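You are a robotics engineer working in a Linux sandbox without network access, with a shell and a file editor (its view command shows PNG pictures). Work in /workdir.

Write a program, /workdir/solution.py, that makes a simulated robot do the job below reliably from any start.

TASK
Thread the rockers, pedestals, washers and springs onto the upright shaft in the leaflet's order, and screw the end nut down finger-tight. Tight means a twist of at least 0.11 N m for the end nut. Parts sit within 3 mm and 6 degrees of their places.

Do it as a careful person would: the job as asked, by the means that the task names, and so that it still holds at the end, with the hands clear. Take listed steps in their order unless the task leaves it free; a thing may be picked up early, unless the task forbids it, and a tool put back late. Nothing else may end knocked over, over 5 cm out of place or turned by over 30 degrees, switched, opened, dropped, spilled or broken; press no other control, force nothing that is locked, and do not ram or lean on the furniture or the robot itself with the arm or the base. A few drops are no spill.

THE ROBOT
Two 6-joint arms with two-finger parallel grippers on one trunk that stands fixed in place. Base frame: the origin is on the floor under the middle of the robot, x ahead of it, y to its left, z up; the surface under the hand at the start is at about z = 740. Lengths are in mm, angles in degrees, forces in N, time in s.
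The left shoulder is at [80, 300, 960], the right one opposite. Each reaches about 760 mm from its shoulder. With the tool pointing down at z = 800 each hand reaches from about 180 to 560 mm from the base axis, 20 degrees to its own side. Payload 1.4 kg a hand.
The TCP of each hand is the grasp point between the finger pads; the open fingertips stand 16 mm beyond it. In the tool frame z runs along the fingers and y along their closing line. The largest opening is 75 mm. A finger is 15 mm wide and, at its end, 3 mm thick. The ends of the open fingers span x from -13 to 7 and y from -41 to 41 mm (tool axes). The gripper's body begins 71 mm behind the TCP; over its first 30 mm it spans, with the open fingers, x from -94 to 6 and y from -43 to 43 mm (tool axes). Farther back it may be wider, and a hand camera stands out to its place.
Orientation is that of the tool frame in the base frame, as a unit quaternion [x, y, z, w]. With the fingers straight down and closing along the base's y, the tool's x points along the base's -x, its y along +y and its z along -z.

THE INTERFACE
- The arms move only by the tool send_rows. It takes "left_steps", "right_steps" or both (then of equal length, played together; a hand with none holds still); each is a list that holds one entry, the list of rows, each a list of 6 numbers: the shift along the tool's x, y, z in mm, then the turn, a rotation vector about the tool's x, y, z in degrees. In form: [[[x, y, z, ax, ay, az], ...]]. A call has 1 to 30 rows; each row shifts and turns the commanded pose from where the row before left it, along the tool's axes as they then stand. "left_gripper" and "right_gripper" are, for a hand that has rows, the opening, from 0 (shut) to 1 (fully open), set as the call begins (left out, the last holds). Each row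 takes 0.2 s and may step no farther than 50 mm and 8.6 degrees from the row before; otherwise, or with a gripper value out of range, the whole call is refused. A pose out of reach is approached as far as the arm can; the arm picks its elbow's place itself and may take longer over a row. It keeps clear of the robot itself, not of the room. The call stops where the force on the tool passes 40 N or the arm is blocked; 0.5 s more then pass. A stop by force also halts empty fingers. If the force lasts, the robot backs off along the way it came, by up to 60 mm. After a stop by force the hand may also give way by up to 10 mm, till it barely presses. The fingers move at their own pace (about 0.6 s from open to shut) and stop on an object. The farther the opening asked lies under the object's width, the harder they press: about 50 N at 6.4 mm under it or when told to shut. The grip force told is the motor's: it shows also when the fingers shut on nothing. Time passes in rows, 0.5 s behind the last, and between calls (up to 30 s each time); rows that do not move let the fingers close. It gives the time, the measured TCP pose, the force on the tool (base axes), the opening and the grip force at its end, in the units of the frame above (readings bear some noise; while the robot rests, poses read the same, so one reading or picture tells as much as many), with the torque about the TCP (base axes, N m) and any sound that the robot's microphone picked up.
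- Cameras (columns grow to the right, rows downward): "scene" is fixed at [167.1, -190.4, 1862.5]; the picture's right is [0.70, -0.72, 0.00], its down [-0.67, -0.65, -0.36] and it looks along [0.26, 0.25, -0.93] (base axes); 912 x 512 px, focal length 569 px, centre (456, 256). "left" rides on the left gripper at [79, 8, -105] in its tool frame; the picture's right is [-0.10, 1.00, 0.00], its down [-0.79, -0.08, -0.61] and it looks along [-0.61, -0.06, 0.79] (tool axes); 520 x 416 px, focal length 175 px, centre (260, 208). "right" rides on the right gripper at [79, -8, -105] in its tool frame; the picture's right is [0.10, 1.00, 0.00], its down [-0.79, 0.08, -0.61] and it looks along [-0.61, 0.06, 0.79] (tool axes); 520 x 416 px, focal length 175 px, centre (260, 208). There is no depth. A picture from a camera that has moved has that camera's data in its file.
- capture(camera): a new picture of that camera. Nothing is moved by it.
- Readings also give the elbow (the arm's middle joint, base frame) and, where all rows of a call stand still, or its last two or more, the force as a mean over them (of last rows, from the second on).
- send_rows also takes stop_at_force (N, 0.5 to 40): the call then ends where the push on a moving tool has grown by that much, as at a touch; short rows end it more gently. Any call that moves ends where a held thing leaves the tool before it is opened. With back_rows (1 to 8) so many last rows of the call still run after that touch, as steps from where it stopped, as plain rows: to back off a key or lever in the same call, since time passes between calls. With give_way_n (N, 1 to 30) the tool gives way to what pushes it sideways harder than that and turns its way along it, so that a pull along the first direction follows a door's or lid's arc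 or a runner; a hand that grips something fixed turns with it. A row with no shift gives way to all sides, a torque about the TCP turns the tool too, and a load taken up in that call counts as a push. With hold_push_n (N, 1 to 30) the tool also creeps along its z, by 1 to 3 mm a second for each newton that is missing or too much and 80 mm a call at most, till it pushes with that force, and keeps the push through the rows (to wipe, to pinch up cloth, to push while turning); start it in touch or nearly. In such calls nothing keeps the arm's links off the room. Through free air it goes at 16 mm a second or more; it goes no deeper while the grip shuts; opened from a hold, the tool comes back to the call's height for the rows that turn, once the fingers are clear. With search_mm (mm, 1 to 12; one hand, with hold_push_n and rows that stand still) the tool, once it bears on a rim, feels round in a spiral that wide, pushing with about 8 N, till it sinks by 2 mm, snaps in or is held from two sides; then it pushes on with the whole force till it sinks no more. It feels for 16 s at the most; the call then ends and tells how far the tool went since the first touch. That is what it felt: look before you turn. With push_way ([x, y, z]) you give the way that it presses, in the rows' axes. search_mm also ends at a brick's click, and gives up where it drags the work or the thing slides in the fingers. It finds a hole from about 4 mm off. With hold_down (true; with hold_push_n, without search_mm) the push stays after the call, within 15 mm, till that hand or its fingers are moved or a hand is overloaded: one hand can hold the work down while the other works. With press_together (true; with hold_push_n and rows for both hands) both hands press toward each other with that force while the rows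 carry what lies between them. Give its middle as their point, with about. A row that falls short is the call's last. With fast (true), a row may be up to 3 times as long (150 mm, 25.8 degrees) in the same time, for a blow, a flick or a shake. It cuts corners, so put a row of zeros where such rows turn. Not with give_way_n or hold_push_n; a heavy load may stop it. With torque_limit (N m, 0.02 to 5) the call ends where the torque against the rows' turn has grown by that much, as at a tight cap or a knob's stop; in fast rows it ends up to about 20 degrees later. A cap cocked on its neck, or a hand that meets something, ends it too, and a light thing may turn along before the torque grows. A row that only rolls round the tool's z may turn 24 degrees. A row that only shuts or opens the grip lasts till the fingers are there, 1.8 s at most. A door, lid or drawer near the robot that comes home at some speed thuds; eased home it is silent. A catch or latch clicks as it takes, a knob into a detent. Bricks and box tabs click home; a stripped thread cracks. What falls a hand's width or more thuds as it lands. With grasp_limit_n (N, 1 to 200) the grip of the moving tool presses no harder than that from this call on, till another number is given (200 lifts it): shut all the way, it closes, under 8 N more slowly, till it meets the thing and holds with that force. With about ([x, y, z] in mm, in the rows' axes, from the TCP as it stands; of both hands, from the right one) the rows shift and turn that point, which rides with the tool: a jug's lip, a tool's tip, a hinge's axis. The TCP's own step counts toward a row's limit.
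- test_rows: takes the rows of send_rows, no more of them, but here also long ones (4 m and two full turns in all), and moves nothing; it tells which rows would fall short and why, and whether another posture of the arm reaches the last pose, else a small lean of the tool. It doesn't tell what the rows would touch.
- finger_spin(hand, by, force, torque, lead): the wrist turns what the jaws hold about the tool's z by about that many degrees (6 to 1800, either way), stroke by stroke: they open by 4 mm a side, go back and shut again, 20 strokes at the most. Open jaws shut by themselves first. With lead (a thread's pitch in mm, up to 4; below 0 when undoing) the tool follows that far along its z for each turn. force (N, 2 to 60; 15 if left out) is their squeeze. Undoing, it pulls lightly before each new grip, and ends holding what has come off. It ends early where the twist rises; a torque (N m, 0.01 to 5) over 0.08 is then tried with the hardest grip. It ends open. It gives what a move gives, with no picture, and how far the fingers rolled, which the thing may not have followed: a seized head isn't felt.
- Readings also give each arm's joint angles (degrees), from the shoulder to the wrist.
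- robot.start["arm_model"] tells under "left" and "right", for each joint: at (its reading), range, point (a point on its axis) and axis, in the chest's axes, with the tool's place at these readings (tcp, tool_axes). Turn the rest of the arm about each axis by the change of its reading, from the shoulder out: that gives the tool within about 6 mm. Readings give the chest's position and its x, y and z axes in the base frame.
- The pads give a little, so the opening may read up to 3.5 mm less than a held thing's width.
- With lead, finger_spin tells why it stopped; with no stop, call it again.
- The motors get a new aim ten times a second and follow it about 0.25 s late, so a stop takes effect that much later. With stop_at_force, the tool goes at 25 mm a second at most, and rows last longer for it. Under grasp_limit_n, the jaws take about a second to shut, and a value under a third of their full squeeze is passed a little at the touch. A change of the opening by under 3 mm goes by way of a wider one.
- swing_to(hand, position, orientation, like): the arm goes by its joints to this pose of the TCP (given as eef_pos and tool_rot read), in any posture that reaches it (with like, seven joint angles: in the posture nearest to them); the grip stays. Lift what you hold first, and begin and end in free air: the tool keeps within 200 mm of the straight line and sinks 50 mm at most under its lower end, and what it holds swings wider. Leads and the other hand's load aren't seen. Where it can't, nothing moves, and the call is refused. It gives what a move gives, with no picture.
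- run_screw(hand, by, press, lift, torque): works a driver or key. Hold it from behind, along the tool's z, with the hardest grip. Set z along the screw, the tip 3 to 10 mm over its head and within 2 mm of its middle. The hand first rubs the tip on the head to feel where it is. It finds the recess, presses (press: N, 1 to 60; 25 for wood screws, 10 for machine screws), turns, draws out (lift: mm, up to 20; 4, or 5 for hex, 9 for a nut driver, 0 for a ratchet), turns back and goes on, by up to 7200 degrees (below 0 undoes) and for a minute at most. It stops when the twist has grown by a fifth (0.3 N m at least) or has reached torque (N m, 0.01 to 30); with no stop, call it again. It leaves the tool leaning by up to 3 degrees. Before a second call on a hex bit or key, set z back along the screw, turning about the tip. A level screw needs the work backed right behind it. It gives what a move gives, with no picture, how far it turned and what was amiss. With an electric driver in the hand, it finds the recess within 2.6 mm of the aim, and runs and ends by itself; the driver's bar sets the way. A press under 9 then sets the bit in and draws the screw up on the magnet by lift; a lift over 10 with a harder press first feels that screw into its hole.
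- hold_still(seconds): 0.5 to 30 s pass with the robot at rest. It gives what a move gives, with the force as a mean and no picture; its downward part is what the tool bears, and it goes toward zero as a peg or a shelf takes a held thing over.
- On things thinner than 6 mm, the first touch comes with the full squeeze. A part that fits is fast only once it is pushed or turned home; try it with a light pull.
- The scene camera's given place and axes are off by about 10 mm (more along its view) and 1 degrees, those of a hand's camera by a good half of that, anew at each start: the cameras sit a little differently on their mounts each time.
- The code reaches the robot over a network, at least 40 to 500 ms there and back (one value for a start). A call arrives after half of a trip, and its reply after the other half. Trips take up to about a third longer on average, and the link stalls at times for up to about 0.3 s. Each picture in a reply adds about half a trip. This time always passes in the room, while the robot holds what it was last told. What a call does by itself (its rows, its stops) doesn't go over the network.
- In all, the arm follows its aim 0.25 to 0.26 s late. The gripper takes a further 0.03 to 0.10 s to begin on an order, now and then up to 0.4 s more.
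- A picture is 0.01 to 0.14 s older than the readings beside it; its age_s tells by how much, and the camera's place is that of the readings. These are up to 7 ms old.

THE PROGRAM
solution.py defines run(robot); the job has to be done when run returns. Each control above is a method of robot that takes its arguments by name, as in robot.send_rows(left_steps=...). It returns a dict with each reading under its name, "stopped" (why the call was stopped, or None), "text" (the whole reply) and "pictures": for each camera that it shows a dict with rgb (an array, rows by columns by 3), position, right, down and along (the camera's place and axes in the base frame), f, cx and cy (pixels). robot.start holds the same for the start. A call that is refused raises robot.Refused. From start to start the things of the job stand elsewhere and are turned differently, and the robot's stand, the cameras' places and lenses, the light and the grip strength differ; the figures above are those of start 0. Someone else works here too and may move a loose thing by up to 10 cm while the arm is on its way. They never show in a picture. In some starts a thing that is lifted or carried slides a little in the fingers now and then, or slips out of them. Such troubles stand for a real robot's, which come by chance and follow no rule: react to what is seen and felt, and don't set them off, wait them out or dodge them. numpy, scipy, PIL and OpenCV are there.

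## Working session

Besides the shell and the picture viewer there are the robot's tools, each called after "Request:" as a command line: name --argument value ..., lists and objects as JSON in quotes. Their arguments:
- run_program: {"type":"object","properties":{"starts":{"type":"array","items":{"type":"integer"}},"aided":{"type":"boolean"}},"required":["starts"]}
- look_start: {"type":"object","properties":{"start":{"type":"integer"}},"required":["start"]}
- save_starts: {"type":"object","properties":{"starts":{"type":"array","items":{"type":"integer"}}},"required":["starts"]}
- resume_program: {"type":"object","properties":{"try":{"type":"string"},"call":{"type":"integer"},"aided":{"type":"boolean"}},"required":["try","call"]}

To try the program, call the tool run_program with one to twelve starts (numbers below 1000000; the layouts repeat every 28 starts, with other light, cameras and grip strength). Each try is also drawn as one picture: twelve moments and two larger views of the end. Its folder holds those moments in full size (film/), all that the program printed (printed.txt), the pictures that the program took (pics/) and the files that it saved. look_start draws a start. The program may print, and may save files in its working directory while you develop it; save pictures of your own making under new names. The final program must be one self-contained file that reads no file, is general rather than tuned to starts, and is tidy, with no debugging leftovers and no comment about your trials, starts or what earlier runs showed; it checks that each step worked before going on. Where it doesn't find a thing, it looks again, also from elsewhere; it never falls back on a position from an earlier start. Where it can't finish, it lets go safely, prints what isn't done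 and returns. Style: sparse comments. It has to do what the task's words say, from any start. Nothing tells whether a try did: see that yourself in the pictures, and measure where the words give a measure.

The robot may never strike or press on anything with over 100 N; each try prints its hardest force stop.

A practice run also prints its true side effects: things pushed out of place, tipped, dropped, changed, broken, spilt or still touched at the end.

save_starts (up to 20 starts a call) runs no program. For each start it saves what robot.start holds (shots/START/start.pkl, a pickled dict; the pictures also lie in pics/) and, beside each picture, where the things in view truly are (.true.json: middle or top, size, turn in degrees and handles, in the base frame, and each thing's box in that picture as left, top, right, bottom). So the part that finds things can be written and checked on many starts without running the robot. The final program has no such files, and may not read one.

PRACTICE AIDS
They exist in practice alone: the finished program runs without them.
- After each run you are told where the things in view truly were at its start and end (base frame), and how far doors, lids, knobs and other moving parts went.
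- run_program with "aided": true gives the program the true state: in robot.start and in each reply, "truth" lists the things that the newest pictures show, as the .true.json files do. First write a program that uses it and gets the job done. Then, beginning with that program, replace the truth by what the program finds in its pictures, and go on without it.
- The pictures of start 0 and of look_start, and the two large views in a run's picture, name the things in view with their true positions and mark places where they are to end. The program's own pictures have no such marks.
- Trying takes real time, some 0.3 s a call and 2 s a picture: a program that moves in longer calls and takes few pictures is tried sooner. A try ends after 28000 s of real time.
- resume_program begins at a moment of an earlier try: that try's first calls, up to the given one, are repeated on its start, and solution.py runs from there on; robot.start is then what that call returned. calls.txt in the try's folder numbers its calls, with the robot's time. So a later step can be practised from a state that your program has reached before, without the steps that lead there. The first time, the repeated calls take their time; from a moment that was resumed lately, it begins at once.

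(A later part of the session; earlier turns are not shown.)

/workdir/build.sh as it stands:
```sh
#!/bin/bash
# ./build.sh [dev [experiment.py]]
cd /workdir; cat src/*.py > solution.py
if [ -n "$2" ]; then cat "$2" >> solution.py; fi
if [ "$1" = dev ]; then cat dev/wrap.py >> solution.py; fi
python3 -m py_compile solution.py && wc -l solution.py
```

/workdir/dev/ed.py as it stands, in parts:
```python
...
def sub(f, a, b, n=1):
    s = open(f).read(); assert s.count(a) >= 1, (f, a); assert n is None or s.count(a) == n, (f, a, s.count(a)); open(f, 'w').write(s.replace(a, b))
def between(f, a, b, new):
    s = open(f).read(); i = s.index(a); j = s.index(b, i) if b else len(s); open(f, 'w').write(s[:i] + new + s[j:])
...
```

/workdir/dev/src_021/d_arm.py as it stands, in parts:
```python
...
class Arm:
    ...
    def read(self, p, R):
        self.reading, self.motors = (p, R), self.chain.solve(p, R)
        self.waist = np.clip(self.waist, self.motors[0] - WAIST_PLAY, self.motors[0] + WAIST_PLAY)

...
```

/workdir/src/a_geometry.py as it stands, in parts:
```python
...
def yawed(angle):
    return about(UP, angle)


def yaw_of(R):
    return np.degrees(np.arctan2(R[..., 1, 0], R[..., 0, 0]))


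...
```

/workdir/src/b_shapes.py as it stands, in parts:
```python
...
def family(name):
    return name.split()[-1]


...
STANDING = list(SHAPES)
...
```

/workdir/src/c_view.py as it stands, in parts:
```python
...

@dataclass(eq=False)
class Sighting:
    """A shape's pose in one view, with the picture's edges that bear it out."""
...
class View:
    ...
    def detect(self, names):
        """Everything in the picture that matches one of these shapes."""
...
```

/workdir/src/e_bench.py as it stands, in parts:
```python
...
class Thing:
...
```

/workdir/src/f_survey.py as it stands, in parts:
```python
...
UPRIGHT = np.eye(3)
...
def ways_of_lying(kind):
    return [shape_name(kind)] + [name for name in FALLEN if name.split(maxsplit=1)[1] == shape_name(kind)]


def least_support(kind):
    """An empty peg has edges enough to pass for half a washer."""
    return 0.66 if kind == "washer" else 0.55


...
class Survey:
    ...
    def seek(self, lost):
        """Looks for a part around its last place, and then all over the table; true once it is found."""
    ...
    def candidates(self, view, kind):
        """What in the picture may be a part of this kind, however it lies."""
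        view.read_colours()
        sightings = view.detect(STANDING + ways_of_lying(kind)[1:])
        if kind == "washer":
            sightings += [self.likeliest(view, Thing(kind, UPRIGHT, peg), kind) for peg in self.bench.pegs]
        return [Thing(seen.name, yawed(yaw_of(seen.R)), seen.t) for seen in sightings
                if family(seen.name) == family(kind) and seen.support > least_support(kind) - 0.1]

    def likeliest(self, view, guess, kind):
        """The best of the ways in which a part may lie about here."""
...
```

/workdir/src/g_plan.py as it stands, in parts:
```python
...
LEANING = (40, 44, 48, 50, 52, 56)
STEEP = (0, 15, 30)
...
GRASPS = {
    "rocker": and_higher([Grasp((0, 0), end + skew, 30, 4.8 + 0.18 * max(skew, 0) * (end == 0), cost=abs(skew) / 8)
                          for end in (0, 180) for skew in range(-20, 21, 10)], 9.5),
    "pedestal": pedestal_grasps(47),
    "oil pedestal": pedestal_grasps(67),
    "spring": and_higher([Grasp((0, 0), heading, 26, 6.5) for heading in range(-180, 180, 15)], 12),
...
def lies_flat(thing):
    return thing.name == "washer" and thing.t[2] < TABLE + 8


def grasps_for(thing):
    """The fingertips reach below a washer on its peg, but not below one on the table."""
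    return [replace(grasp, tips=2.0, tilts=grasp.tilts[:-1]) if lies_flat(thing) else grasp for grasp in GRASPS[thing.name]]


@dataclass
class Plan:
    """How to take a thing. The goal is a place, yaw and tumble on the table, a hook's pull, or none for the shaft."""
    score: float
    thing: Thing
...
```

```bash
cd /workdir; cat src/i_nut.py src/j_job.py src/z_run.py; cat dev/exp_drop.py dev/wrap.py dev/ed.py
```

```text
# ---------------------------------------------------------------- screwing

class Spanner:
    """Turns the nut with the fingers from the side, one flat at a stroke."""
    GRASP, TILT, ADVANCE = Grasp((0, 0), 0, 19, 7.0), 56, 0.22

    def __init__(self, planner, arm, nut, shift):
        self.bench, self.arm, self.nut, self.shift = planner.bench, arm, nut, shift
        middles = arm.side * np.arange(-70.0, 11, 5)
        rating = np.min([planner.at_shaft(arm, self.GRASP, middles + turn, TIP - 6, self.TILT) for turn in (-32, 32)], 0)
        self.start = middles[rating.argmax()] + 30
        self.heading = self.first_flats

    @property
    def first_flats(self):
        """The heading that lays the pads on two flats with the most of a stroke ahead."""
        return self.start + 12 - (self.start + 12 - yaw_of(self.nut.R)) % 60

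    @property
    def height(self):
        """How far the nut still has to go."""
        return self.nut.t[2] - SHOULDER

    def rise(self, by):
        self.nut.t[2] = np.clip(self.nut.t[2] + by, SHOULDER, TIP - 3)

    def pose(self, down=0.0, ahead=0.0):
        return self.GRASP.pose(self.nut.t + self.shift - down * UP, self.heading + ahead, self.TILT)

    def swing(self, heading, down=0.0):
        turn = heading - self.heading
        self.arm.go(*(self.pose(down, ahead) for ahead in np.linspace(0, turn, int(abs(turn) / 8) + 2)[1:]))
        self.heading = heading

    def measure(self, gain):
        view = self.arm.look()
        seen = max((view.track(self.nut.shape, yawed(self.heading), self.nut.t + self.shift + up * UP, [0.7, 0.7, 0.6, 0.5, 0.5, 3])
                    for up in (-2.7, 0, 2.7)), key=lambda seen: seen.support)
        print("  nut s%.2f %.1f %.1f" % (seen.support, self.nut.t[2], seen.t[2]))
        if seen.support > 0.4:
            self.rise(gain * (seen.t[2] - self.nut.t[2]))

    def take(self, force):
        """Shuts the fingers on two flats: neither on the flange below them nor on the bare tip."""
        for _ in range(5):
            self.arm.settle(*self.pose(), (2, 2, 1.2))
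            width = self.arm.grip(0, force)
            if 16.5 < width < 22.3:
                return True
            print("  take", width, self.arm.miss(*self.pose())[:3])
            self.arm.grip(36)
            self.rise(2.0 if width > 19 else -2.5)
            self.arm.go(self.pose())
        return False

    def stroke(self, step):
        """Turns on by a flat at most; true if the nut stays behind and forces the jaws apart."""
        arm, end = self.arm, self.start - 60
        widths, stuck = [arm.width], False
        while self.heading > end + 1 and not stuck:
            self.swing(max(self.heading - step, end), 4.0 * (self.height > 7))
            widths.append(arm.width)
            stuck = max(min(widths) + 0.8, 19.9) < arm.width < 22.6
        print("  stroke", widths, "%.1f" % self.nut.t[2], arm.miss(*self.pose())[:3], stuck)
        self.nut.R = yawed(heading_of(arm.pose[1]) + 10 if stuck else self.heading)
        arm.grip(36)
        self.rise(-self.ADVANCE)
        return stuck

    def run(self):
        """Runs the nut down lightly and tightens it; false if there is no nut to grip."""
        arm, firmly = self.arm, 0
        self.bench.travel(arm, *backed(*self.pose(), 50, 26), 36)
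        arm.go(backed(*self.pose(), 0, 26))
        arm.lower(*self.pose())
        for count in range(90):
            if count % 5 == 4:
                self.measure(0.35)
            if not self.take(SNUG if firmly else LIGHT):
                return False
            stuck = self.stroke(6 if firmly else 15 if self.height < 3.5 or count > 30 else 30)
            if stuck and firmly:
                self.measure(0.5)
                if self.height < 4:
                    return True
            firmly = 3 if stuck else max(firmly - 1, 0)
            self.swing(self.first_flats)
        raise Trouble("the nut doesn't run down")


# ---------------------------------------------------------------- the job

PAST_SHOULDER = SHOULDER - 5.5


class Job(Handler):
    """Threads the parts onto the shaft and screws the nut down."""

    def __init__(self, robot):
        super().__init__(robot)
        self.failures = (Trouble, robot.Refused)
        self.shift = np.zeros(3)

    def on_shaft(self, z, yaw, aside=0.0):
        """The tool's pose with the held part on the shaft's line, as far as the hand has seen or felt that line."""
        return holding(self.load, yawed(yaw), self.bench.on_axis(z) + self.shift + aside)

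    def ways(self, yaw):
        """Ahead of the hand and to its left."""
        return yawed(yaw + self.plan.grasp.heading).T[:2]

    @property
    def off_line(self):
        return (self.carried - self.bench.fixture.t - self.shift) * [1, 1, 0]

    @property
    def threaded(self):
        return self.load.name != "nut" and norm(self.off_line) < 8 and self.carried[2] < PAST_SHOULDER

    def aim(self, yaw):
        """Corrects the part's place in the fingers, and the shaft's line sideways, by a picture."""
        bench, view, across = self.bench, self.arm.look(), self.ways(yaw)[1]
        self.survey.learn(view, self.load)
        self.check_load(view)
        fixture = bench.fixture
        seen = view.track(fixture.shape, fixture.R, fixture.t, [3, 3, 2, 0.3, 0.3, 0.5], bench.screens(view, fixture, self.load))
        if seen.support > 0.4:
            tip = seen.t + (TIP - TABLE) * seen.R[:, 2]
            self.shift = self.shift + across * ((tip - fixture.t - self.shift) @ across)
        print("  seen s%.2f" % seen.support, self.ways(yaw) @ self.shift)

    def touch(self, z, yaw, aside):
        """Pushes the held part sideways; returns how far from the shaft's line it gets."""
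        self.arm.go(self.on_shaft(z, yaw, aside), step=7)
        self.check_grip()
        return self.off_line @ unit(aside)

    def feel(self, z, yaw, reach):
        """Touches the shaft with the bore from four sides and aims at the middle; returns the play."""
        plays, before = [], self.shift
        for way in self.ways(yaw):
            for _ in range(2):
                one, other = (self.touch(z, yaw, side * reach * way) for side in (1, -1))
                print("  feel %.1f %.1f z%.1f" % (one, other, self.carried[2]))
                if one + other < 1.15 * reach:
                    self.shift = self.shift + way * np.clip((one - other) / 2, -6, 6)
                if abs(one - other) < 9:
                    break
            else:
                self.shift = before
                return FREE
            plays.append(one + other)
        return max(plays)

    def centre(self, z, yaw, within=0.8, tries=3):
        self.arm.go(self.on_shaft(z, yaw), step=8)
        self.arm.settle(*self.on_shaft(z, yaw), (within, within, FREE), tries)
        self.check_grip()
        if norm(self.off_line) > 5 or norm(self.shift) > 10:
            raise Trouble(f"the {self.load.kind} doesn't keep to the shaft's line")

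    def press(self, z, yaw, passed):
        """Pushes the part down past a height. While it is blocked, it is drawn across the aim under that push."""
        lead = -0.7 * self.ways(yaw)[0]
        for deeper in range(6):
            self.arm.go(self.on_shaft(z - 1.5 * deeper, yaw, lead), step=2 if deeper else 5)
            self.check_grip()
            print("  press %.1f" % self.carried[2], self.ways(yaw) @ self.off_line)
            if self.carried[2] < passed:
                return True
            lead = lead - 4 * unit(self.off_line)
        return False

    def come_over(self, yaw):
        """Carries the part to just over the tip."""
        self.shift = np.zeros(3)
        over = self.on_shaft(OVER_TIP + 2, yaw)
        self.bench.travel(self.arm, *backed(*over, 55, 0), load=self.load)
        self.check_grip()
        self.arm.go(over, step=20)
        self.aim(yaw)

    def pass_shoulder(self, yaw):
        """Lowers the bore around the thin tip, centres it by touch and takes it past the shoulder."""
        arm, z = self.arm, SHOULDER + 6
        passed = max(PAST_SHOULDER, self.bench.top + 3)
        self.centre(TIP + 14, yaw, 1.2, 2)
        for attempt in range(3):
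            arm.go(self.on_shaft(z, yaw), step=6)
            print("  low %.1f" % self.carried[2])
            if self.feel(z, yaw, 13) < 15:
                self.centre(z, yaw)
                if self.press(SHOULDER - 14, yaw, passed + attempt * (passed > PAST_SHOULDER)):
                    return
                arm.go(self.on_shaft(z + 8, yaw), step=8)
        raise Trouble(f"the {self.load.kind} doesn't go onto the shaft")

    def engage(self, yaw):
        """Takes the whole bore onto the shaft. Where it binds, a light grip and a shake let it straighten."""
        z = max(SHOULDER - self.load.shape.height - 16, self.planner.turning_height)
        for _ in range(3):
            self.arm.go(self.on_shaft(z, yaw), step=8)
            print("  engage %.1f" % (self.carried[2] - z))
            if self.carried[2] < z + 11:
                return
            self.arm.grip(0, LIGHT)
            self.feel(self.carried[2] - 8, yaw, 8)
        raise Trouble(f"the {self.load.kind} binds on the shaft")

    def pivot(self, yaw, tilt):
        """Leans the hand back about the pads, with the part on the shaft, to clear the shaft or to reach farther."""
        arm, load, z, tips = self.arm, self.load, self.planner.pivot_height, self.plan.grasp.tips
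        p, R = self.on_shaft(z, yaw)
        arm.go((p, R), step=10)
        arm.grip(0, LIGHT)
        pads = R.T @ (self.bench.on_axis(z + (max(tips, 0) + min(load.shape.height, tips + 16)) / 2) + self.shift - p)
        swing, path = about(np.array([0.0, 1.0, 0.0]), (tilt - tilt_of(R)) / 5), []
        for _ in range(5):
            load.R, load.t = swing @ load.R, pads + swing @ (load.t - pads)
            path.append(self.on_shaft(z, yaw))
        arm.go(*path)
        arm.settle(*path[-1], (FREE, FREE, FREE), 2)
        self.plan = replace(self.plan, tilt=tilt)

    def slide_down(self, first, last, tilt):
        """Brings the part down the shaft onto the stack, and turns it to its place on the way."""
        arm, top, low = self.arm, self.bench.top, self.planner.turning_height
        end = top + (5 if self.load.name == "washer" else 0.5)
        if self.load.name != "washer":
            self.engage(first)
        if tilt > self.plan.tilt:
            self.pivot(first, tilt)
        if top < SHOULDER - 10:
            way = [self.on_shaft(z, first) for z in np.arange(self.carried[2] - 10, low, -12)]
            arm.go(*way, *(self.on_shaft(low, yaw) for yaw in np.linspace(first, last, int(abs(last - first) / 5) + 2)))
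            arm.trim(*self.on_shaft(low, last), (0, 0, 1))
            arm.go(self.on_shaft(end, last), step=5)
            arm.settle(*self.on_shaft(end, last), (FREE, FREE, 3), 2)
        print("  seat %.1f" % (self.carried[2] - top))

    def set_nut(self, yaw):
        """Finds the tip by touching it with the nut's flange, and lowers the nut over it."""
        arm, ways = self.arm, self.ways(yaw)
        beside = self.on_shaft(TIP - 11, yaw, -32 * ways[0])
        arm.go(self.on_shaft(TIP + 18, yaw, -32 * ways[0]), beside, step=12)
        arm.settle(*beside, (1, 1, 2))
        for _ in range(3):
            nearer = 18.4 - self.touch(TIP - 11, yaw, -10 * ways[0])
            print("  flange %.1f z%.1f" % (nearer, self.carried[2]))
            if SHOULDER + 1.5 < self.carried[2] < TIP - 3.5:
                break
            arm.trim(*beside, (0, 0, 0.8))
            arm.go(beside)
        arm.go(beside, self.on_shaft(TIP + 18, yaw, -32 * ways[0]), step=12)
        line = self.shift + nearer * (abs(nearer) < 5.5) * ways[0]
        for hop in ([0, 0], [-1.5, 0], [1.5, 0], [0, 1.5], [0, -1.5], [-3, 0], [3, 0]):
            self.shift = line
            arm.go(self.on_shaft(TIP + 18, yaw), step=12)
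            self.aim(yaw)
            self.shift = self.shift + hop @ ways
            self.centre(TIP + 7, yaw, 0.6)
            self.press(TIP - 14, yaw, TIP - 4.5)
            if self.feel(TIP - 14, yaw, 7) < 4.5 and self.carried[2] < TIP - 4:
                return self.centre(TIP - 12, yaw)
        raise Trouble("the nut doesn't go onto the tip")

    @property
    def held(self):
        p, R = self.arm.pose
        return replace(self.load, R=R @ self.load.R, t=p + R @ self.load.t)

    def sight(self, part, turns=(0, -7, 7, -14, 14)):
        """Looks at a part on the shaft, and measures it against the shaft and the parts below it."""
        view, below, foot = self.arm.look(), self.bench.assembly(part), self.bench.fixture.t
        base = view.track(below, UPRIGHT, foot + self.shift, [2.5, 2.5, 2.5, 0.3, 0.3, 0.3], [(part.shape, part.R, part.t)])
        t, screens = base.t + (part.t[2] - TABLE) * base.R[:, 2], [(below, base.R, base.t)]
        tries = [view.track(part.shape, yawed(turn) @ part.R, t, [0.4, 0.4, 1.5, 0.8, 0.8, spin_of(part, 2.5)], screens)
                 for turn in (turns if part.shape.period else (0,))]
        seen = max(tries, key=lambda seen: seen.support - 0.005 * abs(yaw_of(seen.R @ part.R.T)))
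        print(" ", part.kind, "s%.2f" % seen.support, "b%.2f" % base.support, base.t - foot, seen.t - t, "%.1f" % self.skew(seen), "was %.1f" % self.skew(part))
        return seen

    def skew(self, part):
        return wrap(yaw_of(part.R) - self.planner.target_yaw)

    def align(self):
        """Turns the held part on the stack until a picture shows it pointing as in the leaflet."""
        arm, load = self.arm, self.load
        for _ in range(3):
            seen = self.sight(self.held)
            if seen.support > 0.4:
                R = arm.pose[1]
                load.R = R.T @ yawed(self.skew(seen) - self.skew(self.held)) @ R @ load.R
            if abs(self.skew(self.held)) < 1.8:
                return
            self.shift = self.shift + self.off_line
            end = self.on_shaft(self.bench.top + 0.5, self.planner.target_yaw)
            arm.go(end, step=5)
            arm.settle(*end, (FREE, FREE, FREE), 2)
            self.check_grip()

    def release(self):
        """Leaves the held part on the shaft."""
        part = self.held
        part.R, part.t = yawed(yaw_of(part.R)), self.bench.on_axis(part.t[2] if part.name == "nut" else self.bench.top)
        self.bench.stack.append(part)
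        self.load = None
        self.arm.let_go(self.plan.grasp.opening + 8)
        p, R = self.arm.pose
        self.arm.go((p + 12 * UP, R), (p + 26 * UP, R), step=20)

    def withdraw(self, up=0.0):
        """Backs the hand away, if it is at the shaft."""
        p, R = self.arm.pose
        if norm((p - self.bench.fixture.t)[:2]) < 60:
            self.arm.go(backed(p, R, 0, up + 0.5), backed(p, R, 55, up + 14), backed(p, R, 65, up + 45), step=20)

    def thread(self):
        """Takes the held part over the tip and leaves it on the stack."""
        plan = self.plan
        first, last, tilt = self.planner.course(plan.arm, self.load.name, plan.grasp, plan.tilt)[1]
        self.come_over(first)
        if self.load.name == "nut":
            self.set_nut(first)
        else:
            self.pass_shoulder(first)
            self.slide_down(first, last, tilt)
        if self.load.name == "rocker":
            self.align()
        self.release()

    def grasp_on(self, part):
        """The pose for taking a part of the stack as it was held."""
        grasp = self.plan.grasp
        return grasp.pose(part.t + self.shift, yaw_of(part.R), grasp.clearing_tilt(part.t[2], self.plan.tilt))

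    def examine(self, part):
        """The sightings of the top part in two pictures, or in one if that shows it in its place."""
        arm, (p, R) = self.arm, self.grasp_on(part)
        if norm(arm.pose[0] - p) > 50:
            self.withdraw()
            self.bench.travel(arm, *backed(p, R, 55, 40), self.plan.grasp.opening + 8)
            arm.go(backed(p, R, 0, 26))
        sightings = []
        for back in (0, 25):
            if back:
                arm.go(backed(p, R, back, 40))
            seen = self.sight(part, np.arange(-35, 36, 7))
            if seen.support > 0.45:
                sightings.append(seen)
                if not self.askew(seen):
                    break
        return sightings

    def askew(self, part):
        return part.shape.period and abs(self.skew(part)) > (3.6 if part.name == "rocker" else 4.5)

    def retake(self, part):
        arm, (p, R) = self.arm, self.grasp_on(part)
        arm.go((p + 26 * UP, R), step=12)
        arm.lower(p, R)
        arm.settle(p, R, (1.3, 1.3, 1.5))
        arm.grip(0, SNUG if part.name == "rocker" else FIRM)
        self.load = replace(self.bench.stack.pop(), R=R.T @ part.R, t=R.T @ (part.t + self.shift - p))
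        self.check_grip()

    def square(self):
        """Checks the top part, and takes it again if it doesn't point as in the leaflet."""
        stack = self.bench.stack
        for _ in range(3):
            part, sightings = stack[-1], self.examine(stack[-1])
            if len(sightings) < 2 or not self.askew(sightings[1]) or abs(np.diff([*map(self.skew, sightings)])) > 4:
                break
            part.R = yawed(yaw_of(sightings[1].R))
            self.retake(part)
            self.align()
            self.release()
        self.withdraw()
        if not sightings and self.survey.seek(replace(part, t=self.bench.on_axis(TABLE))):
            raise Trouble(f"the {stack.pop().kind} has fallen beside the shaft")

    def screw(self):
        self.withdraw()
        found = Spanner(self.planner, self.arm, self.bench.stack[-1], self.shift).run()
        self.arm.grip(45, 200)
        self.withdraw(26)
        if not found:
            self.survey.seek(self.bench.stack.pop())
            raise Trouble("the nut is not on the tip")

    def recover(self, regrip):
        """Gets the hand clear after trouble, and finds a part that has left it."""
        bench, arm, load = self.bench, self.arm, self.load
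        p, R = arm.pose
        near = norm((p - bench.fixture.t)[:2]) < 45
        if load is None:
            if near or p[2] < TABLE + 60:
                arm.let_go(max(arm.width, self.plan.grasp.opening))
                self.withdraw(26) if near else arm.go((p + HOVER * UP, R))
        elif self.threaded:
            self.release()
        elif self.empty:
            self.load = None
            arm.grip(self.plan.grasp.opening)
            self.withdraw(26) if near else arm.go((p + max(TABLE + HOVER - p[2], 1) * UP, R))
            if not self.survey.seek(replace(load, t=np.r_[p[:2], TABLE])) and near and load.name != "nut":
                bench.stack.append(replace(load, R=yawed(yaw_of(R @ load.R)), t=bench.on_axis(bench.top)))
        else:
            arm.go((p + max((OVER_TIP + 4 if near else TABLE + HOVER) - self.carried[2], 1) * UP, R), step=8)
            if regrip:
                self.put_back()

    @contextmanager
    def guard(self, attempt):
        """Lets a step fail, and makes ready for the next attempt."""
        try:
            yield
        except self.failures as trouble:
            print("trouble:", str(trouble)[:120])
            if self.plan is not None:
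                with suppress(*self.failures):
                    self.recover(attempt % 3 == 2)

    def gather(self):
        """Brings nearer, while the shaft is still bare, what the stack would put out of reach."""
        for attempt in range(10):
            parts = self.planner.stranded()
            with self.guard(attempt):
                if self.load is not None:
                    self.put_back()
                elif parts:
                    self.handle(parts, attempt, threading=False)
                else:
                    return

    def fit(self, kind):
        """Gets one more part onto the stack."""
        count, self.planner.tried = len(self.bench.stack), []
        for attempt in range(16):
            with self.guard(attempt):
                if len(self.bench.stack) == count and self.load is None:
                    self.fetch(kind, attempt)
                if self.load is not None:
                    self.thread()
                if len(self.bench.stack) > count:
                    return self.screw() if kind == "nut" else self.square()
        raise Trouble(f"the {kind} is not in its place")

    def retire(self):
        """Puts down what is still held, and takes both hands away."""
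        if self.load is not None:
            with suppress(*self.failures):
                self.put_back()
        for arm in self.bench.arms:
            with suppress(*self.failures):
                self.bench.park(arm)

    def run(self):
        done = 0
        try:
            self.survey.run()
            print("missing", self.survey.missing())
            self.gather()
            for kind in ORDER:
                self.fit(kind)
                done += 1
        except self.failures as trouble:
            print(f"Stopped: {trouble}. Not done: {', '.join(ORDER[done:])}.")
        self.retire()


def run(robot):
    Job(robot).run()


def _run(self):
    self.survey.run()
    print("missing", self.survey.missing())
    bench = self.bench
    jobs = [("washer", 35, 0), ("washer", 75, 0), ("spring", 75, 0), ("washer", 75, 25), ("washer", 110, 60), ("spring", 100, 60), ("washer", 50, 10), ("nut", 130, 60), ("nut", 150, 60)]
    for kind, h, move in jobs:
        self.planner.tried = []
        try:
            for attempt in range(6):
                with self.guard(attempt):
                    if self.load is None: self.fetch(kind, attempt)
            arm = self.arm; p, R = self.plan.pose
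            arm.go((p + h * UP, R))
            way = -forward(heading_of(R)) * move
            if move: arm.go((p + (h + 10) * UP + way, R), (p + (h + 20) * UP + 2 * way, R), opening=self.plan.grasp.opening)
            else: arm.grip(self.plan.grasp.opening)
            load, self.load = self.load, None
            arm.go((p + max(h, 80) * UP + 2 * way, R))
            hidden = [t for t in bench.things if t.kind == kind]
            for t in hidden: t.kind = "later"
            print("dropped", kind, h, move, self.survey.seek(replace(load, t=np.r_[p[:2], TABLE])))
            try:
                if kind != "nut": self.fit(kind)
            finally:
                for t in hidden: t.kind = kind
        except self.failures as trouble:
            print("trouble", trouble)
            with suppress(*self.failures): self.recover(True)
    for attempt in range(6):
        with self.guard(attempt):
            if self.load is None: self.fetch("nut", attempt)
    self.retire()
Job.run = _run


# ---- dev wrapper: records every call and a trace for offline analysis
import pickle as _pickle, time as _time, traceback as _tb, inspect as _inspect, builtins as _b
class _Rec:
    def __init__(s, robot): s._r = robot; s.start = robot.start; s.Refused = robot.Refused; s.log = []; s.shots = 0
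    def __getattr__(s, name):
        def call(**kw):
            r = getattr(s._r, name)(**kw)
            keep = dict(r); keep['pictures'] = {c: {k: v for k, v in p.items() if k != 'rgb'} for c, p in (r.get('pictures') or {}).items()}
            s.log.append((name, kw, keep)); s.shots += len(keep['pictures'])
            heard = [l for l in r['text'].split('\n') if l.startswith('heard')]
            if heard or r.get('stopped'): print('  t=%s' % r.get('clock'), heard, (r.get('stopped') or '')[:150])
            return r
        return call
def run(robot):
    np.set_printoptions(precision=1, suppress=True, linewidth=200)
    rec = _Rec(robot); t0 = _time.process_time()
    calls, views, tracks, out = {}, {}, [], []
    def where():
        f = _inspect.currentframe().f_back.f_back; names = []
        while f and f.f_code.co_name != 'run':
            if f.f_code.co_name not in ('<listcomp>', 'send', '<genexpr>'): names.append(f.f_code.co_name)
            f = f.f_back
        return '>'.join(names[::-1])
    take, look, track = Arm.take, Arm.look, View.track
    def take2(a, r):
        take(a, r)
        if rec.log:
            L = job.load; p, R = a.pose
            calls[len(rec.log)] = dict(arm=a.name, pose=(p, R), q=a.joints, lag=a.aim[0] - a.reading[0], lagR=turn_of(a.aim[1] @ a.reading[1].T), where=where(), bias=a.bias.copy(),
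                                       load=L and (L.kind, R @ L.R, p + R @ L.t), axis=job.bench.fixture and job.bench.fixture.t.copy())
    def look2(a, picture=None):
        v = look(a, picture); v.call = len(rec.log)
        views[v.call] = dict(arm=a.name, eye=v.eye, R=v.R, tool=v.tool, f=v.f, width=a.width, where=where(), shot=rec.shots, errors=a.error.copy(), joints=v.joints,
                             things=[(x.name, x.R.copy(), x.t.copy(), x.kind) for x in job.bench.things + job.bench.stack], load=job.load and (job.load.name, job.load.R.copy(), job.load.t.copy())); return v
    def track2(v, shape, R, t, *a, **k):
        s = track(v, shape, R, t, *a, **k); name = shape.name; w = _inspect.currentframe().f_back.f_code.co_name
        if w not in ('evidence', 'refine', '<listcomp>'): tracks.append(dict(call=v.call, name=name, R0=R.copy(), t0=t.copy(), R=s.R, t=s.t, support=s.support, n=0 if s.points is None else len(s.points), where=w, eye=v.eye, cam=v.R, tool=v.tool))
        return s
    Arm.take, Arm.look, View.track = take2, look2, track2
    globals()['print'] = lambda *a, **k: out.append((len(rec.log), ' '.join(map(str, a))))
    job = Job(rec)
    try: job.run()
    except Exception: out.append((len(rec.log), _tb.format_exc()[-700:])); _b.print(out[-1][1][-200:])
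    b = job.bench
    _b.print('calls', len(rec.log), 'cpu %.0f' % (_time.process_time() - t0), 'stack', len(b.stack), 'troubles', sum('trouble' in s for _, s in out))
    _pickle.dump(dict(start=robot.start, log=rec.log, calls=calls, views=views, tracks=tracks, out=out, errors=[a.error for a in b.arms],
                      fixture=b.fixture and (b.fixture.R, b.fixture.t), maps=(b.to_wall, b.to_edge)), open('log.pkl', 'wb'))
import re
def sub(f, a, b, n=1):
    s = open(f).read(); assert s.count(a) >= 1, (f, a); assert n is None or s.count(a) == n, (f, a, s.count(a)); open(f, 'w').write(s.replace(a, b))
def between(f, a, b, new):
    s = open(f).read(); i = s.index(a); j = s.index(b, i) if b else len(s); open(f, 'w').write(s[:i] + new + s[j:])
A,B,C,D,Eb,F,G,H,I,J = ['/workdir/src/'+x+'.py' for x in 'a_geometry b_shapes c_view d_arm e_bench f_survey g_plan h_handle i_nut j_job'.split()]
```

```bash
cd /workdir; cp -r src dev/src_024; python3 - <<'E'
exec(open('/workdir/dev/ed.py').read())
between(G,'def grasps_for(thing):','@dataclass\nclass Plan','''def grasps_for(thing):
    """The fingertips reach below a washer on its peg; one on the table is best pinched with the hand upright."""
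    if not lies_flat(thing):
        return GRASPS[thing.name]
    return [replace(grasp, tips=2.0, tilts=tilts, cost=cost) for grasp in GRASPS[thing.name]
            for tilts, cost in ((STEEP + LEANING[:1], 0), (LEANING[1:2], 8), (LEANING[2:-1], 20))]


''')
sub(J,'if not sightings and self.survey.seek(','if not sightings and part.name != "washer" and self.survey.seek(')
sub(F,'''        sightings = view.detect(STANDING + ways_of_lying(kind)[1:])
        if kind == "washer":
            sightings += [self.likeliest(view, Thing(kind, UPRIGHT, peg), kind) for peg in self.bench.pegs]
        return [Thing(seen.name, yawed(yaw_of(seen.R)), seen.t) for seen in sightings
                if family(seen.name) == family(kind) and seen.support > least_support(kind) - 0.1]''',
'''        sightings = [seen for seen in view.detect(STANDING + ways_of_lying(kind)[1:])
                     if family(seen.name) == family(kind) and seen.support > least_support(kind) - 0.1]
        if kind == "washer":
            on_pegs = [self.likeliest(view, Thing(kind, UPRIGHT, peg), kind) for peg in self.bench.pegs]
            sightings += [seen for seen in on_pegs if seen.support > least_support(kind)]
        return [Thing(seen.name, yawed(yaw_of(seen.R)), seen.t) for seen in sightings]''')
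E
./build.sh dev; cat dev/out.py
```

```text
2251 solution.py
# prints the program's messages:  python3 dev/out.py RUN...
import pickle, sys, glob
for run in sys.argv[1:]:
    D = pickle.load(open(glob.glob(f'/workdir/runs/{run}*')[0] + '/log.pkl' if not glob.glob(f'/workdir/runs/{run}') else f'/workdir/runs/{run}/log.pkl', 'rb')); print('==', run); last = None
    ev = [(k, s[:int(__import__("os").environ.get("W", 110))] if "Traceback" not in s and "File" not in s else s[-200:]) for k, s in D['out']]
    for k, s in ev:
        if s != last: print(k, s)
        last = s
```

Request:
run_program --starts '[3,25,26]' --aided true

```text
start 3: the program ran to its end; ended at 1605 s after 1064 calls; force stops 0; side effects: none; picture: runs/025_start3/film.png
truly, at the start (base frame, mm): inlet rocker middle [410.0, 5.0, 749.0], turned -139.0 degrees; plain pedestal middle [477.0, -371.0, 751.0], turned -105.0 degrees; exhaust rocker middle [711.0, 156.0, 749.0], turned 88.0 degrees; thrust washer middle [545.0, -354.0, 757.0], turned -90.0 degrees; spacer spring middle [627.0, -275.0, 752.0], turned -40.0 degrees; thrust washer middle [545.0, -302.0, 757.0], turned -90.0 degrees; inlet rocker middle [497.0, 264.0, 749.0], turned -21.0 degrees; oil-feed pedestal middle [728.0, -177.0, 751.0], turned -176.0 degrees; exhaust rocker middle [505.0, 418.0, 749.0], turned 88.0 degrees; thrust washer middle [546.0, -249.0, 757.0], turned -96.0 degrees; spacer spring middle [486.0, 129.0, 752.0], turned -175.0 degrees; thrust washer middle [545.0, -198.0, 757.0], turned -90.0 degrees; inlet rocker middle [396.0, 157.0, 749.0], turned 173.0 degrees; plain pedestal middle [459.0, -102.0, 751.0], turned 116.0 degrees; exhaust rocker middle [627.0, 136.0, 749.0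], turned -22.0 degrees; thrust washer middle [545.0, -146.0, 757.0], turned -90.0 degrees
truly, at the end (base frame, mm): inlet rocker middle [572.0, 0.0, 872.0], turned -90.0 degrees; plain pedestal middle [562.0, 5.0, 805.0], turned -90.0 degrees; exhaust rocker middle [572.0, 0.0, 998.0], turned -88.0 degrees; spacer spring middle [571.0, 6.0, 935.0], turned -20.0 degrees; thrust washer middle [570.0, 5.0, 835.0], turned -115.0 degrees; inlet rocker middle [572.0, 0.0, 785.0], turned -92.0 degrees; oil-feed pedestal middle [573.0, 5.0, 892.0], turned -90.0 degrees; exhaust rocker middle [572.0, 0.0, 912.0], turned -91.0 degrees; thrust washer middle [570.0, 5.0, 922.0], turned -110.0 degrees; thrust washer middle [570.0, 5.0, 948.0], turned -100.0 degrees; inlet rocker middle [572.0, 0.0, 958.0], turned -90.0 degrees; plain pedestal middle [563.0, 5.0, 978.0], turned -91.0 degrees; exhaust rocker middle [572.0, 0.0, 825.0], turned -91.0 degrees; thrust washer middle [570.0, 5.0, 1009.0], turned -99.0 degrees; end nut middle [570.0, 5.0, 1019.0], turned 137.0 degrees; bronze bush middle [263.0, -760.0, 848.0], slid to 0.0 (shut 0.0, open 24.0)
truly, parts that move: bronze bush slides from 0 (shut) to 24 (open) mm: 0 at the start, 0 to 0 on the way, 0 at the end
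calls 1064 cpu 135 stack 17 troubles 6

start 25: the program ran to its end; ended at 1638 s after 1056 calls; force stops 0; side effects: none; picture: runs/025_start25/film.png
truly, at the start (base frame, mm): inlet rocker middle [420.0, 79.0, 749.0], turned 100.0 degrees; plain pedestal middle [639.0, 158.0, 751.0], turned 123.0 degrees; exhaust rocker middle [411.0, 358.0, 749.0], turned 162.0 degrees; thrust washer middle [495.0, -254.0, 757.0], turned -90.0 degrees; spacer spring middle [415.0, -333.0, 752.0], turned 2.0 degrees; thrust washer middle [495.0, -202.0, 757.0], turned -90.0 degrees; inlet rocker middle [416.0, 190.0, 749.0], turned -122.0 degrees; oil-feed pedestal middle [642.0, -97.0, 751.0], turned 173.0 degrees; exhaust rocker middle [317.0, 408.0, 749.0], turned -71.0 degrees; thrust washer middle [495.0, -150.0, 757.0], turned -90.0 degrees; spacer spring middle [426.0, -24.0, 752.0], turned 143.0 degrees; thrust washer middle [495.0, -98.0, 757.0], turned -90.0 degrees; inlet rocker middle [343.0, 46.0, 749.0], turned 114.0 degrees; plain pedestal middle [691.0, -197.0, 751.0], turned 18.0 degrees; exhaust rocker middle [451.0, 483.0, 749.0], turned 62.0 degrees; thrust washer middle [495.0, -46.0, 757.0], turned -79.0 degrees
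truly, at the end (base frame, mm): inlet rocker middle [522.0, 100.0, 872.0], turned -91.0 degrees; plain pedestal middle [512.0, 105.0, 805.0], turned -90.0 degrees; exhaust rocker middle [522.0, 101.0, 998.0], turned -90.0 degrees; spacer spring middle [519.0, 104.0, 935.0], turned -17.0 degrees; inlet rocker middle [522.0, 100.0, 785.0], turned -89.0 degrees; oil-feed pedestal middle [523.0, 105.0, 892.0], turned -90.0 degrees; exhaust rocker middle [522.0, 100.0, 825.0], turned -91.0 degrees; thrust washer middle [520.0, 105.0, 1009.0], turned -166.0 degrees; thrust washer middle [520.0, 105.0, 922.0], turned -95.0 degrees; inlet rocker middle [522.0, 101.0, 958.0], turned -92.0 degrees; plain pedestal middle [513.0, 105.0, 978.0], turned -90.0 degrees; exhaust rocker middle [522.0, 100.0, 912.0], turned -91.0 degrees; thrust washer middle [520.0, 105.0, 948.0], turned -84.0 degrees; end nut middle [520.0, 105.0, 1019.0], turned 171.0 degrees; idler pulley middle [213.0, -660.0, 820.0], turned -90.0 degrees; leaflet middle [660.0, 451.0, 873.0], turned -77.0 degrees
calls 1056 cpu 101 stack 17 troubles 1

start 26: the program ran to its end; ended at 1547 s after 1008 calls; force stops 0; side effects: none; picture: runs/025_start26/film.png
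truly, at the start (base frame, mm): inlet rocker middle [570.0, 140.0, 749.0], turned -138.0 degrees; plain pedestal middle [633.0, 19.0, 751.0], turned 63.0 degrees; exhaust rocker middle [477.0, 241.0, 749.0], turned -90.0 degrees; thrust washer middle [445.0, -304.0, 757.0], turned -90.0 degrees; spacer spring middle [545.0, -87.0, 752.0], turned -112.0 degrees; thrust washer middle [445.0, -252.0, 757.0], turned -90.0 degrees; inlet rocker middle [344.0, 352.0, 749.0], turned 95.0 degrees; oil-feed pedestal middle [309.0, -329.0, 751.0], turned 170.0 degrees; exhaust rocker middle [375.0, -144.0, 749.0], turned 98.0 degrees; thrust washer middle [445.0, -200.0, 757.0], turned -90.0 degrees; spacer spring middle [351.0, 96.0, 752.0], turned -174.0 degrees; thrust washer middle [445.0, -148.0, 757.0], turned -90.0 degrees; inlet rocker middle [328.0, 149.0, 749.0], turned 3.0 degrees; plain pedestal middle [648.0, -103.0, 751.0], turned 110.0 degrees; exhaust rocker middle [389.0, 250.0, 749.0], turned -144.0 degrees; thrust washer middle [445.0, -96.0, 757.0], turned -90.0 degrees
truly, at the end (base frame, mm): plain pedestal middle [463.0, 55.0, 978.0], turned -89.0 degrees; thrust washer middle [470.0, 55.0, 1009.0], turned 50.0 degrees; spacer spring middle [470.0, 56.0, 935.0], turned -126.0 degrees; thrust washer middle [470.0, 55.0, 948.0], turned -10.0 degrees; inlet rocker middle [472.0, 50.0, 872.0], turned -82.0 degrees; oil-feed pedestal middle [473.0, 55.0, 892.0], turned -89.0 degrees; exhaust rocker middle [472.0, 51.0, 998.0], turned -91.0 degrees; thrust washer middle [470.0, 55.0, 922.0], turned -10.0 degrees; inlet rocker middle [472.0, 50.0, 958.0], turned -91.0 degrees; exhaust rocker middle [472.0, 50.0, 912.0], turned -91.0 degrees; end nut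 middle [470.0, 55.0, 1019.0], turned 95.0 degrees; idler pulley middle [163.0, -710.0, 820.0], turned -90.0 degrees; press bed pin middle [277.0, -710.0, 689.0], turned -90.0 degrees; leaflet middle [731.0, 329.0, 873.0], turned -89.0 degrees
calls 1008 cpu 102 stack 17 troubles 2
```

```bash
cd /workdir; export OMP_NUM_THREADS=1; cat dev/yaws.py; python3 dev/yaws.py 025_start26; for r in 025_start3 025_start25 025_start26; do python3 dev/out.py $r | grep -n "trouble\|==\|restage\|drag"; done
```

```text
# true yaw changes of parts that sit on the stack:  python3 dev/yaws.py RUN...
exec(open('/workdir/dev/lib.py').read())
for run in sys.argv[1:]:
    D = traced(run); S = D['fixture'][1]; last = {}; print('==', run); tops = np.cumsum([776] + [SHAPES[TNAME.get(k, k if k in SHAPES else 'pedestal')].height for k in ORDER])
    for i, (n, kw, r) in enumerate(D['log'], 1):
        c = D['calls'].get(i)
        for x in r.get('truth') or []:
            if x['name'] in TNAME and SHAPES[TNAME[x['name']]].period == 360:
                R, t = truth_pose(x); k = int(np.abs(tops - t[2]).argmin())
                if norm((t - S)[:2]) < 6 and abs(tops[k] - t[2]) < 2.5 and k < 17 and KIND[x["name"]] == ORDER[k]:
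                    if k in last and abs(last[k] - x['yaw']) >= 2: print(i, k, x['name'][:8], last[k], '->', x['yaw'], c and c['where'].split('>', 1)[-1][-30:], c and c['load'] and c['load'][0])
                    if k not in last or abs(last[k] - x['yaw']) >= 2: last[k] = x['yaw']
    print(last)
== 025_start26
101 0 inlet ro -95.0 -> -91.0 square>align>go inlet rocker
343 6 inlet ro -88.0 -> -93.0 thread>align>go inlet rocker
345 6 inlet ro -93.0 -> -82.0 thread>align>go inlet rocker
688 14 exhaust  -86.0 -> -91.0 thread>slide_down>go exhaust rocker
{0: -91.0, 13: -89.0, 1: -89.0, 14: -91.0, 2: -91.0, 6: -82.0, 7: -90.0, 8: -91.0, 12: -91.0}
1:== 025_start3
3:51 drag exhaust rocker [714.3 150.  740. ] left -40 50.0 27 2.5
6:64 drag exhaust rocker [671.  189.2 740. ] left -60 50.0 28 2.5
9:75 drag nut [705.6 -19.3 740. ] right 40 56.0 21 2.5
12:90 restage nut [673.  -72.3 740. ] right -60 44.0 -12 2.5
14:96 trouble: the nut is not where it was
46:178 trouble: the exhaust rocker has left the fingers
107:355 drag oil pedestal [ 728.  -174.3  740. ] right -10 50.0 26 2.5
110:367 restage oil pedestal [ 671.9 -187.1  740. ] right 180 40.0 -12 2.5
115:388 trouble: the oil pedestal is not where it was
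118:396 trouble: the oil pedestal is not where it was
119:396 restage oil pedestal [ 440.3 -199.8  740. ] right 90 0.0 -2 2.5
179:566 restage inlet rocker [401.  158.9 740. ] left 180 0.0 -5 2.5
194:608 restage plain pedestal [ 451.9 -105.5  740. ] left 180 30.0 -3 2.5
218:668 restage exhaust rocker [614.8 222.6 740. ] left 200 40.0 -14 2.5
247:751 restage nut [672.8 -72.2 740. ] right 60 48.0 -21 2.5
249:755 trouble: the nut is not where it was
251:758 trouble: the nut can't be reached
252:758 restage nut [672.  -72.8 740. ] right 0 48.0 -10 2.5
1:== 025_start25
20:93 restage plain pedestal [632.4 154.1 740. ] left 180 44.0 -4 2.5
84:281 restage inlet rocker [422.8  74.6 740. ] left 180 0.0 -3 2.5
99:328 restage oil pedestal [641.5 -94.9 740. ] right 180 40.0 -11 2.5
169:514 restage inlet rocker [346.1  41.8 740. ] right 0 0.0 -3 2.5
173:524 trouble: the right arm stopped: stopped in row 1 (right hand): the held thing left the tool; the commanded pos
187:564 restage plain pedestal [ 687.4 -189.7  740. ] right 0 40.0 -10 2.5
201:609 restage exhaust rocker [416.4 358.4 740. ] left 180 0.0 -3 2.5
229:685 restage nut [ 405.3 -287.5  740. ] right -60 0.0 -1 2.5
1:== 025_start26
3:47 restage inlet rocker [573.6 145.8 740. ] left 160 15.0 -5 2.5
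22:107 restage plain pedestal [ 641.1 -105.6  740. ] right 270 44.0 -14 2.5
28:129 trouble: the left arm stopped: stopped in row 9 (left hand): the held thing left the tool; the commanded pose 
30:137 restage plain pedestal [297.1  41.8 740. ] right 90 0.0 -1 2.5
103:354 restage oil pedestal [ 310.2 -326.   740. ] right 90 0.0 -1 2.5
119:407 trouble: the exhaust rocker is not where it was
120:407 restage exhaust rocker [439.5 333.2 740. ] left 180 0.0 -1 2.5
168:553 restage inlet rocker [323.1 147.6 740. ] left 0 15.0 -1 2.5
184:601 restage plain pedestal [626.3  23.1 740. ] right 0 52.0 -9 2.5
198:648 restage exhaust rocker [ 378.3 -149.1  740. ] right 0 0.0 -2 2.5
```

```bash
cd /workdir; python3 dev/out.py 025_start26 | grep -v "feel\|press\|stroke\|nut s" | sed -n 1,150p
```

```text
== 025_start26
47 missing []
47 restage inlet rocker [573.6 145.8 740. ] left 160 15.0 -5 2.5
50   hover s0.53 [ 0.6 -0.7  0.8]
57   load [54.3 53.6 57.8]
62 direct inlet rocker [559.4 199.2 740. ] left 10 52.0 -2 2.5
64   hover s0.57 [ 0.2 -0.1  0.1]
71   load [72.9 75.1 77. ]
71   seen s0.68 [ 0.  -0.2]
74   low 1008.8
82   engage -8.0
87   seat 0.6
88   inlet rocker s0.52 b0.83 [ 0.7 -0.8 -0.4] [-0.1 -0.   0.4] -0.7 was 0.2
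92   inlet rocker s0.61 b0.82 [ 0.9 -1.  -0.3] [ 0.  -0.   0.3] -6.2 was -0.7
94   inlet rocker s0.56 b0.82 [ 0.6 -1.1 -0.6] [-0.1 -0.   1.2] -6.0 was -0.7
100   inlet rocker s0.57 b0.83 [-0.  -1.7 -0.1] [0.  0.1 2.7] -5.5 was -6.0
102   inlet rocker s0.56 b0.79 [ 0.  -2.  -0.1] [0.2 0.1 2.1] -1.4 was -0.3
106   inlet rocker s0.59 b0.82 [ 0.2 -1.9 -0.1] [0.2 0.  0.4] -1.8 was -1.4
107 restage plain pedestal [ 641.1 -105.6  740. ] right 270 44.0 -14 2.5
110   hover s0.77 [-0.3  0.3 -0.5]
116   load [63.7 64.8]
121 direct plain pedestal [321.3 -40.4 740. ] left 90 48.0 -11 2.5
124   hover s0.73 [-1.5 -1.5  1.6]
129   t=242.0 [] stopped in row 9 (left hand): the held thing left the tool; the commanded pose is now the measure
129 trouble: the left arm stopped: stopped in row 9 (left hand): the held thing left the tool; the commanded pose 
137   confirm pedestal s0.72 [297.1  41.8 741.6]
137 restage plain pedestal [297.1  41.8 740. ] right 90 0.0 -1 2.5
140   hover s0.82 [-0.9  1.7  1.1]
148   load [59.3 61.2]
153 direct plain pedestal [318.3   0.2 740. ] right 90 52.0 -1 2.5
155   hover s0.74 [-0.7  0.7  1. ]
162   load [92.5 92. ]
162   seen s0.64 [ 0.  -1.4]
166   low 1010.9
174   engage -5.0
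177   seat 0.9
181   plain pedestal s0.69 b0.76 [0.5 1.8 0.3] [-0.  -0.   0.7] 0.7 was 0.0
182 direct exhaust rocker [476.  246.6 740. ] left 0 50.0 -2 2.5
185   hover s0.70 [-0.7  0.2  0.4]
192   load [89.3 87.1 83. ]
192   seen s0.73 [0.  0.9]
195   low 1009.4
202   engage -8.6
208   seat 0.9
209   exhaust rocker s0.82 b0.62 [ 0.5 -0.7 -0.1] [ 0.   0.  -0.9] -1.0 was 0.3
213   exhaust rocker s0.72 b0.65 [ 0.5 -0.4 -0.2] [ 0.1 -0.   0.4] -0.9 was -1.0
214 direct washer [ 445.7 -147.7  756. ] left 0 52.0 -8 2.5
216   hover s0.84 [ 0.4 -0.7  0.2]
225   load [94.1 94. ]
225   seen s0.73 [0.  0.4]
229   low 1014.9
243   seat 5.5
247   washer s0.97 b0.65 [ 0.  -1.  -0.6] [-0.1 -0.   0.1] 5.1 was 5.1
248 direct spring [351.7  97.2 740. ] left 30 52.0 -1 2.5
250   hover s0.95 [-0.2 -1.7  0.2]
257   load [63.9 78.9]
257   seen s0.73 [-0.   0.4]
261   low 1015.2
271   engage -1.5
276   seat 1.3
280   spring s0.70 b0.63 [-0.2 -0.8 -0.3] [ 0.2 -0.1  0.5] -25.1 was -25.1
281 direct washer [445.7 -95.7 756. ] left 0 52.0 -8 2.5
283   hover s0.83 [ 0.4 -0.2  0.1]
292   load [94.1 92.4]
292   seen s0.73 [0.  0.2]
296   low 1016.0
311   seat 5.1
315   washer s0.82 b0.61 [-0.2 -1.1 -0.8] [ 0.  -0.   0.3] 5.0 was 5.0
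316 direct inlet rocker [346.3 347.5 740. ] left -10 44.0 -6 2.5
318   hover s0.60 [-0.2  1.2  1.7]
325   load [63.  64.6 64.7]
325   seen s0.70 [-0. -0.]
328   low 1009.0
336   engage -5.5
341   seat 2.4
342   inlet rocker s0.46 b0.65 [ 1.3  0.7 -0.1] [ 0.2  0.  -1. ] 4.8 was -0.1
344   inlet rocker s0.52 b0.64 [ 1.5  0.6 -0.3] [-0.3  0.1 -0.4] -11.5 was -0.6
347   inlet rocker s0.49 b0.62 [ 0.9  0.5 -0.3] [ 0.  -0.  -0.6] 0.3 was 0.0
351   inlet rocker s0.47 b0.64 [ 0.5 -0.7 -0.2] [-0.2  0.1  0.3] 8.0 was 0.3
353   inlet rocker s0.51 b0.67 [ 1.4  0.6 -0.4] [ 0.1  0.1 -0.7] 1.0 was 0.3
354 restage oil pedestal [ 310.2 -326.   740. ] right 90 0.0 -1 2.5
357   hover s0.83 [-0.2 -0.2  0.3]
363   load [44.5 59.7]
368 direct oil pedestal [ 320.1 -319.1  740. ] right 90 52.0 -1 2.5
370   hover s0.76 [-0.2 -0.1 -0.3]
380   load [94.1 94.1]
380   seen s0.62 [ 0.  -1.2]
384   low 1011.9
393   engage -5.3
395   seat 0.3
399   oil pedestal s0.71 b0.65 [1.  1.  0.3] [ 0.1 -0.3  0.7] -0.3 was -0.2
400 direct exhaust rocker [392.3 255.6 740. ] right 190 44.0 -17 2.5
407   confirm rocker s0.61 [439.5 333.2 740.8]
407 trouble: the exhaust rocker is not where it was
407 restage exhaust rocker [439.5 333.2 740. ] left 180 0.0 -1 2.5
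409   hover s0.60 [-0.9  0.9  0.5]
416   load [57.1 61.7 68.4]
421 direct exhaust rocker [439.6 319.8 740. ] left 0 52.0 -1 2.5
423   hover s0.67 [-0.1  0.6 -0.1]
431   load [73.  74.1 82.5]
431   seen s0.71 [0.  0.2]
434   low 1010.2
443   engage -9.2
449   seat 1.3
450   exhaust rocker s0.79 b0.57 [ 0.9 -0.  -0.4] [ 0.   0.1 -1.2] -0.6 was -0.3
454   exhaust rocker s0.72 b0.62 [ 0.3 -0.8  0. ] [-0.  -0.  -0.1] -0.8 was -0.6
455 direct washer [ 445.9 -199.6  756. ] right 0 52.0 -8 2.5
458   hover s0.88 [ 0.  -0.1 -0.2]
465   load [76.3 75.7]
465   seen s0.77 [ 0.  -0.7]
469   low 1016.6
484   seat 3.4
488   washer s0.96 b0.60 [0.2 0.2 1.1] [-0.3  0.   0. ] 169.8 was 169.8
489 direct spring [545.  -86.5 740. ] right 90 52.0 -1 2.5
491   hover s0.93 [ 0.2 -0.9 -0.4]
501   load [81.  83.7]
501   seen s0.75 [-0.  -0.5]
505   low 1015.1
514   engage 0.5
519   seat 0.4
523   spring s0.71 b0.60 [-0.1  0.8  1.1] [-0.3  0.3  0.2] 75.0 was 75.0
524 direct washer [ 445.9 -251.8  756. ] right 0 52.0 -8 2.5
526   hover s0.89 [ 0.3 -1.1  0.2]
533   load [79.2 82.4]
533   seen s0.76 [ 0.  -0.6]
536   low 1017.2
548   seat 7.2
552   washer s0.86 b0.65 [0.5 1.2 0.8] [ 0.1 -0.2 -0.1] 170.0 was 170.1
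553 restage inlet rocker [323.1 147.6 740. ] left 0 15.0 -1 2.5
556   hover s0.64 [-0.3 -0.6  0.6]
564   load [50.2 49.1 51.8]
569 direct inlet rocker [320.  159.8 740. ] left 0 52.0 -1 2.5
571   hover s0.61 [ 0.3 -1.1  0.2]
578   load [56.9 57.2 64.1]
578   seen s0.67 [-0.   0.3]
582   low 1009.2
591   engage -6.7
593   seat 1.0
594   inlet rocker s0.58 b0.62 [ 0.7 -0.5 -0.5] [-0.1  0.1 -1.2] 0.3 was -0.1
598   inlet rocker s0.44 b0.55 [-0.2 -1.3 -0.7] [-0.3  0.1  0.4] -0.5 was 0.3
600   inlet rocker s0.53 b0.64 [ 0.6 -0.4 -0.3] [-0.   0.1 -0.6] -0.4 was 0.3
601 restage plain pedestal [626.3  23.1 740. ] right 0 52.0 -9 2.5
604   hover s0.73 [-0.5  0.8  0.4]
611   load [70.2 64.3]
616 direct plain pedestal [358.5  40.6 740. ] right 90 52.0 -1 2.5
618   hover s0.71 [-0.4  1.   1.4]
627   load [91.6 92.3]
627   seen s0.61 [ 0. -1.]
631   low 1011.0
641   engage -2.9
```

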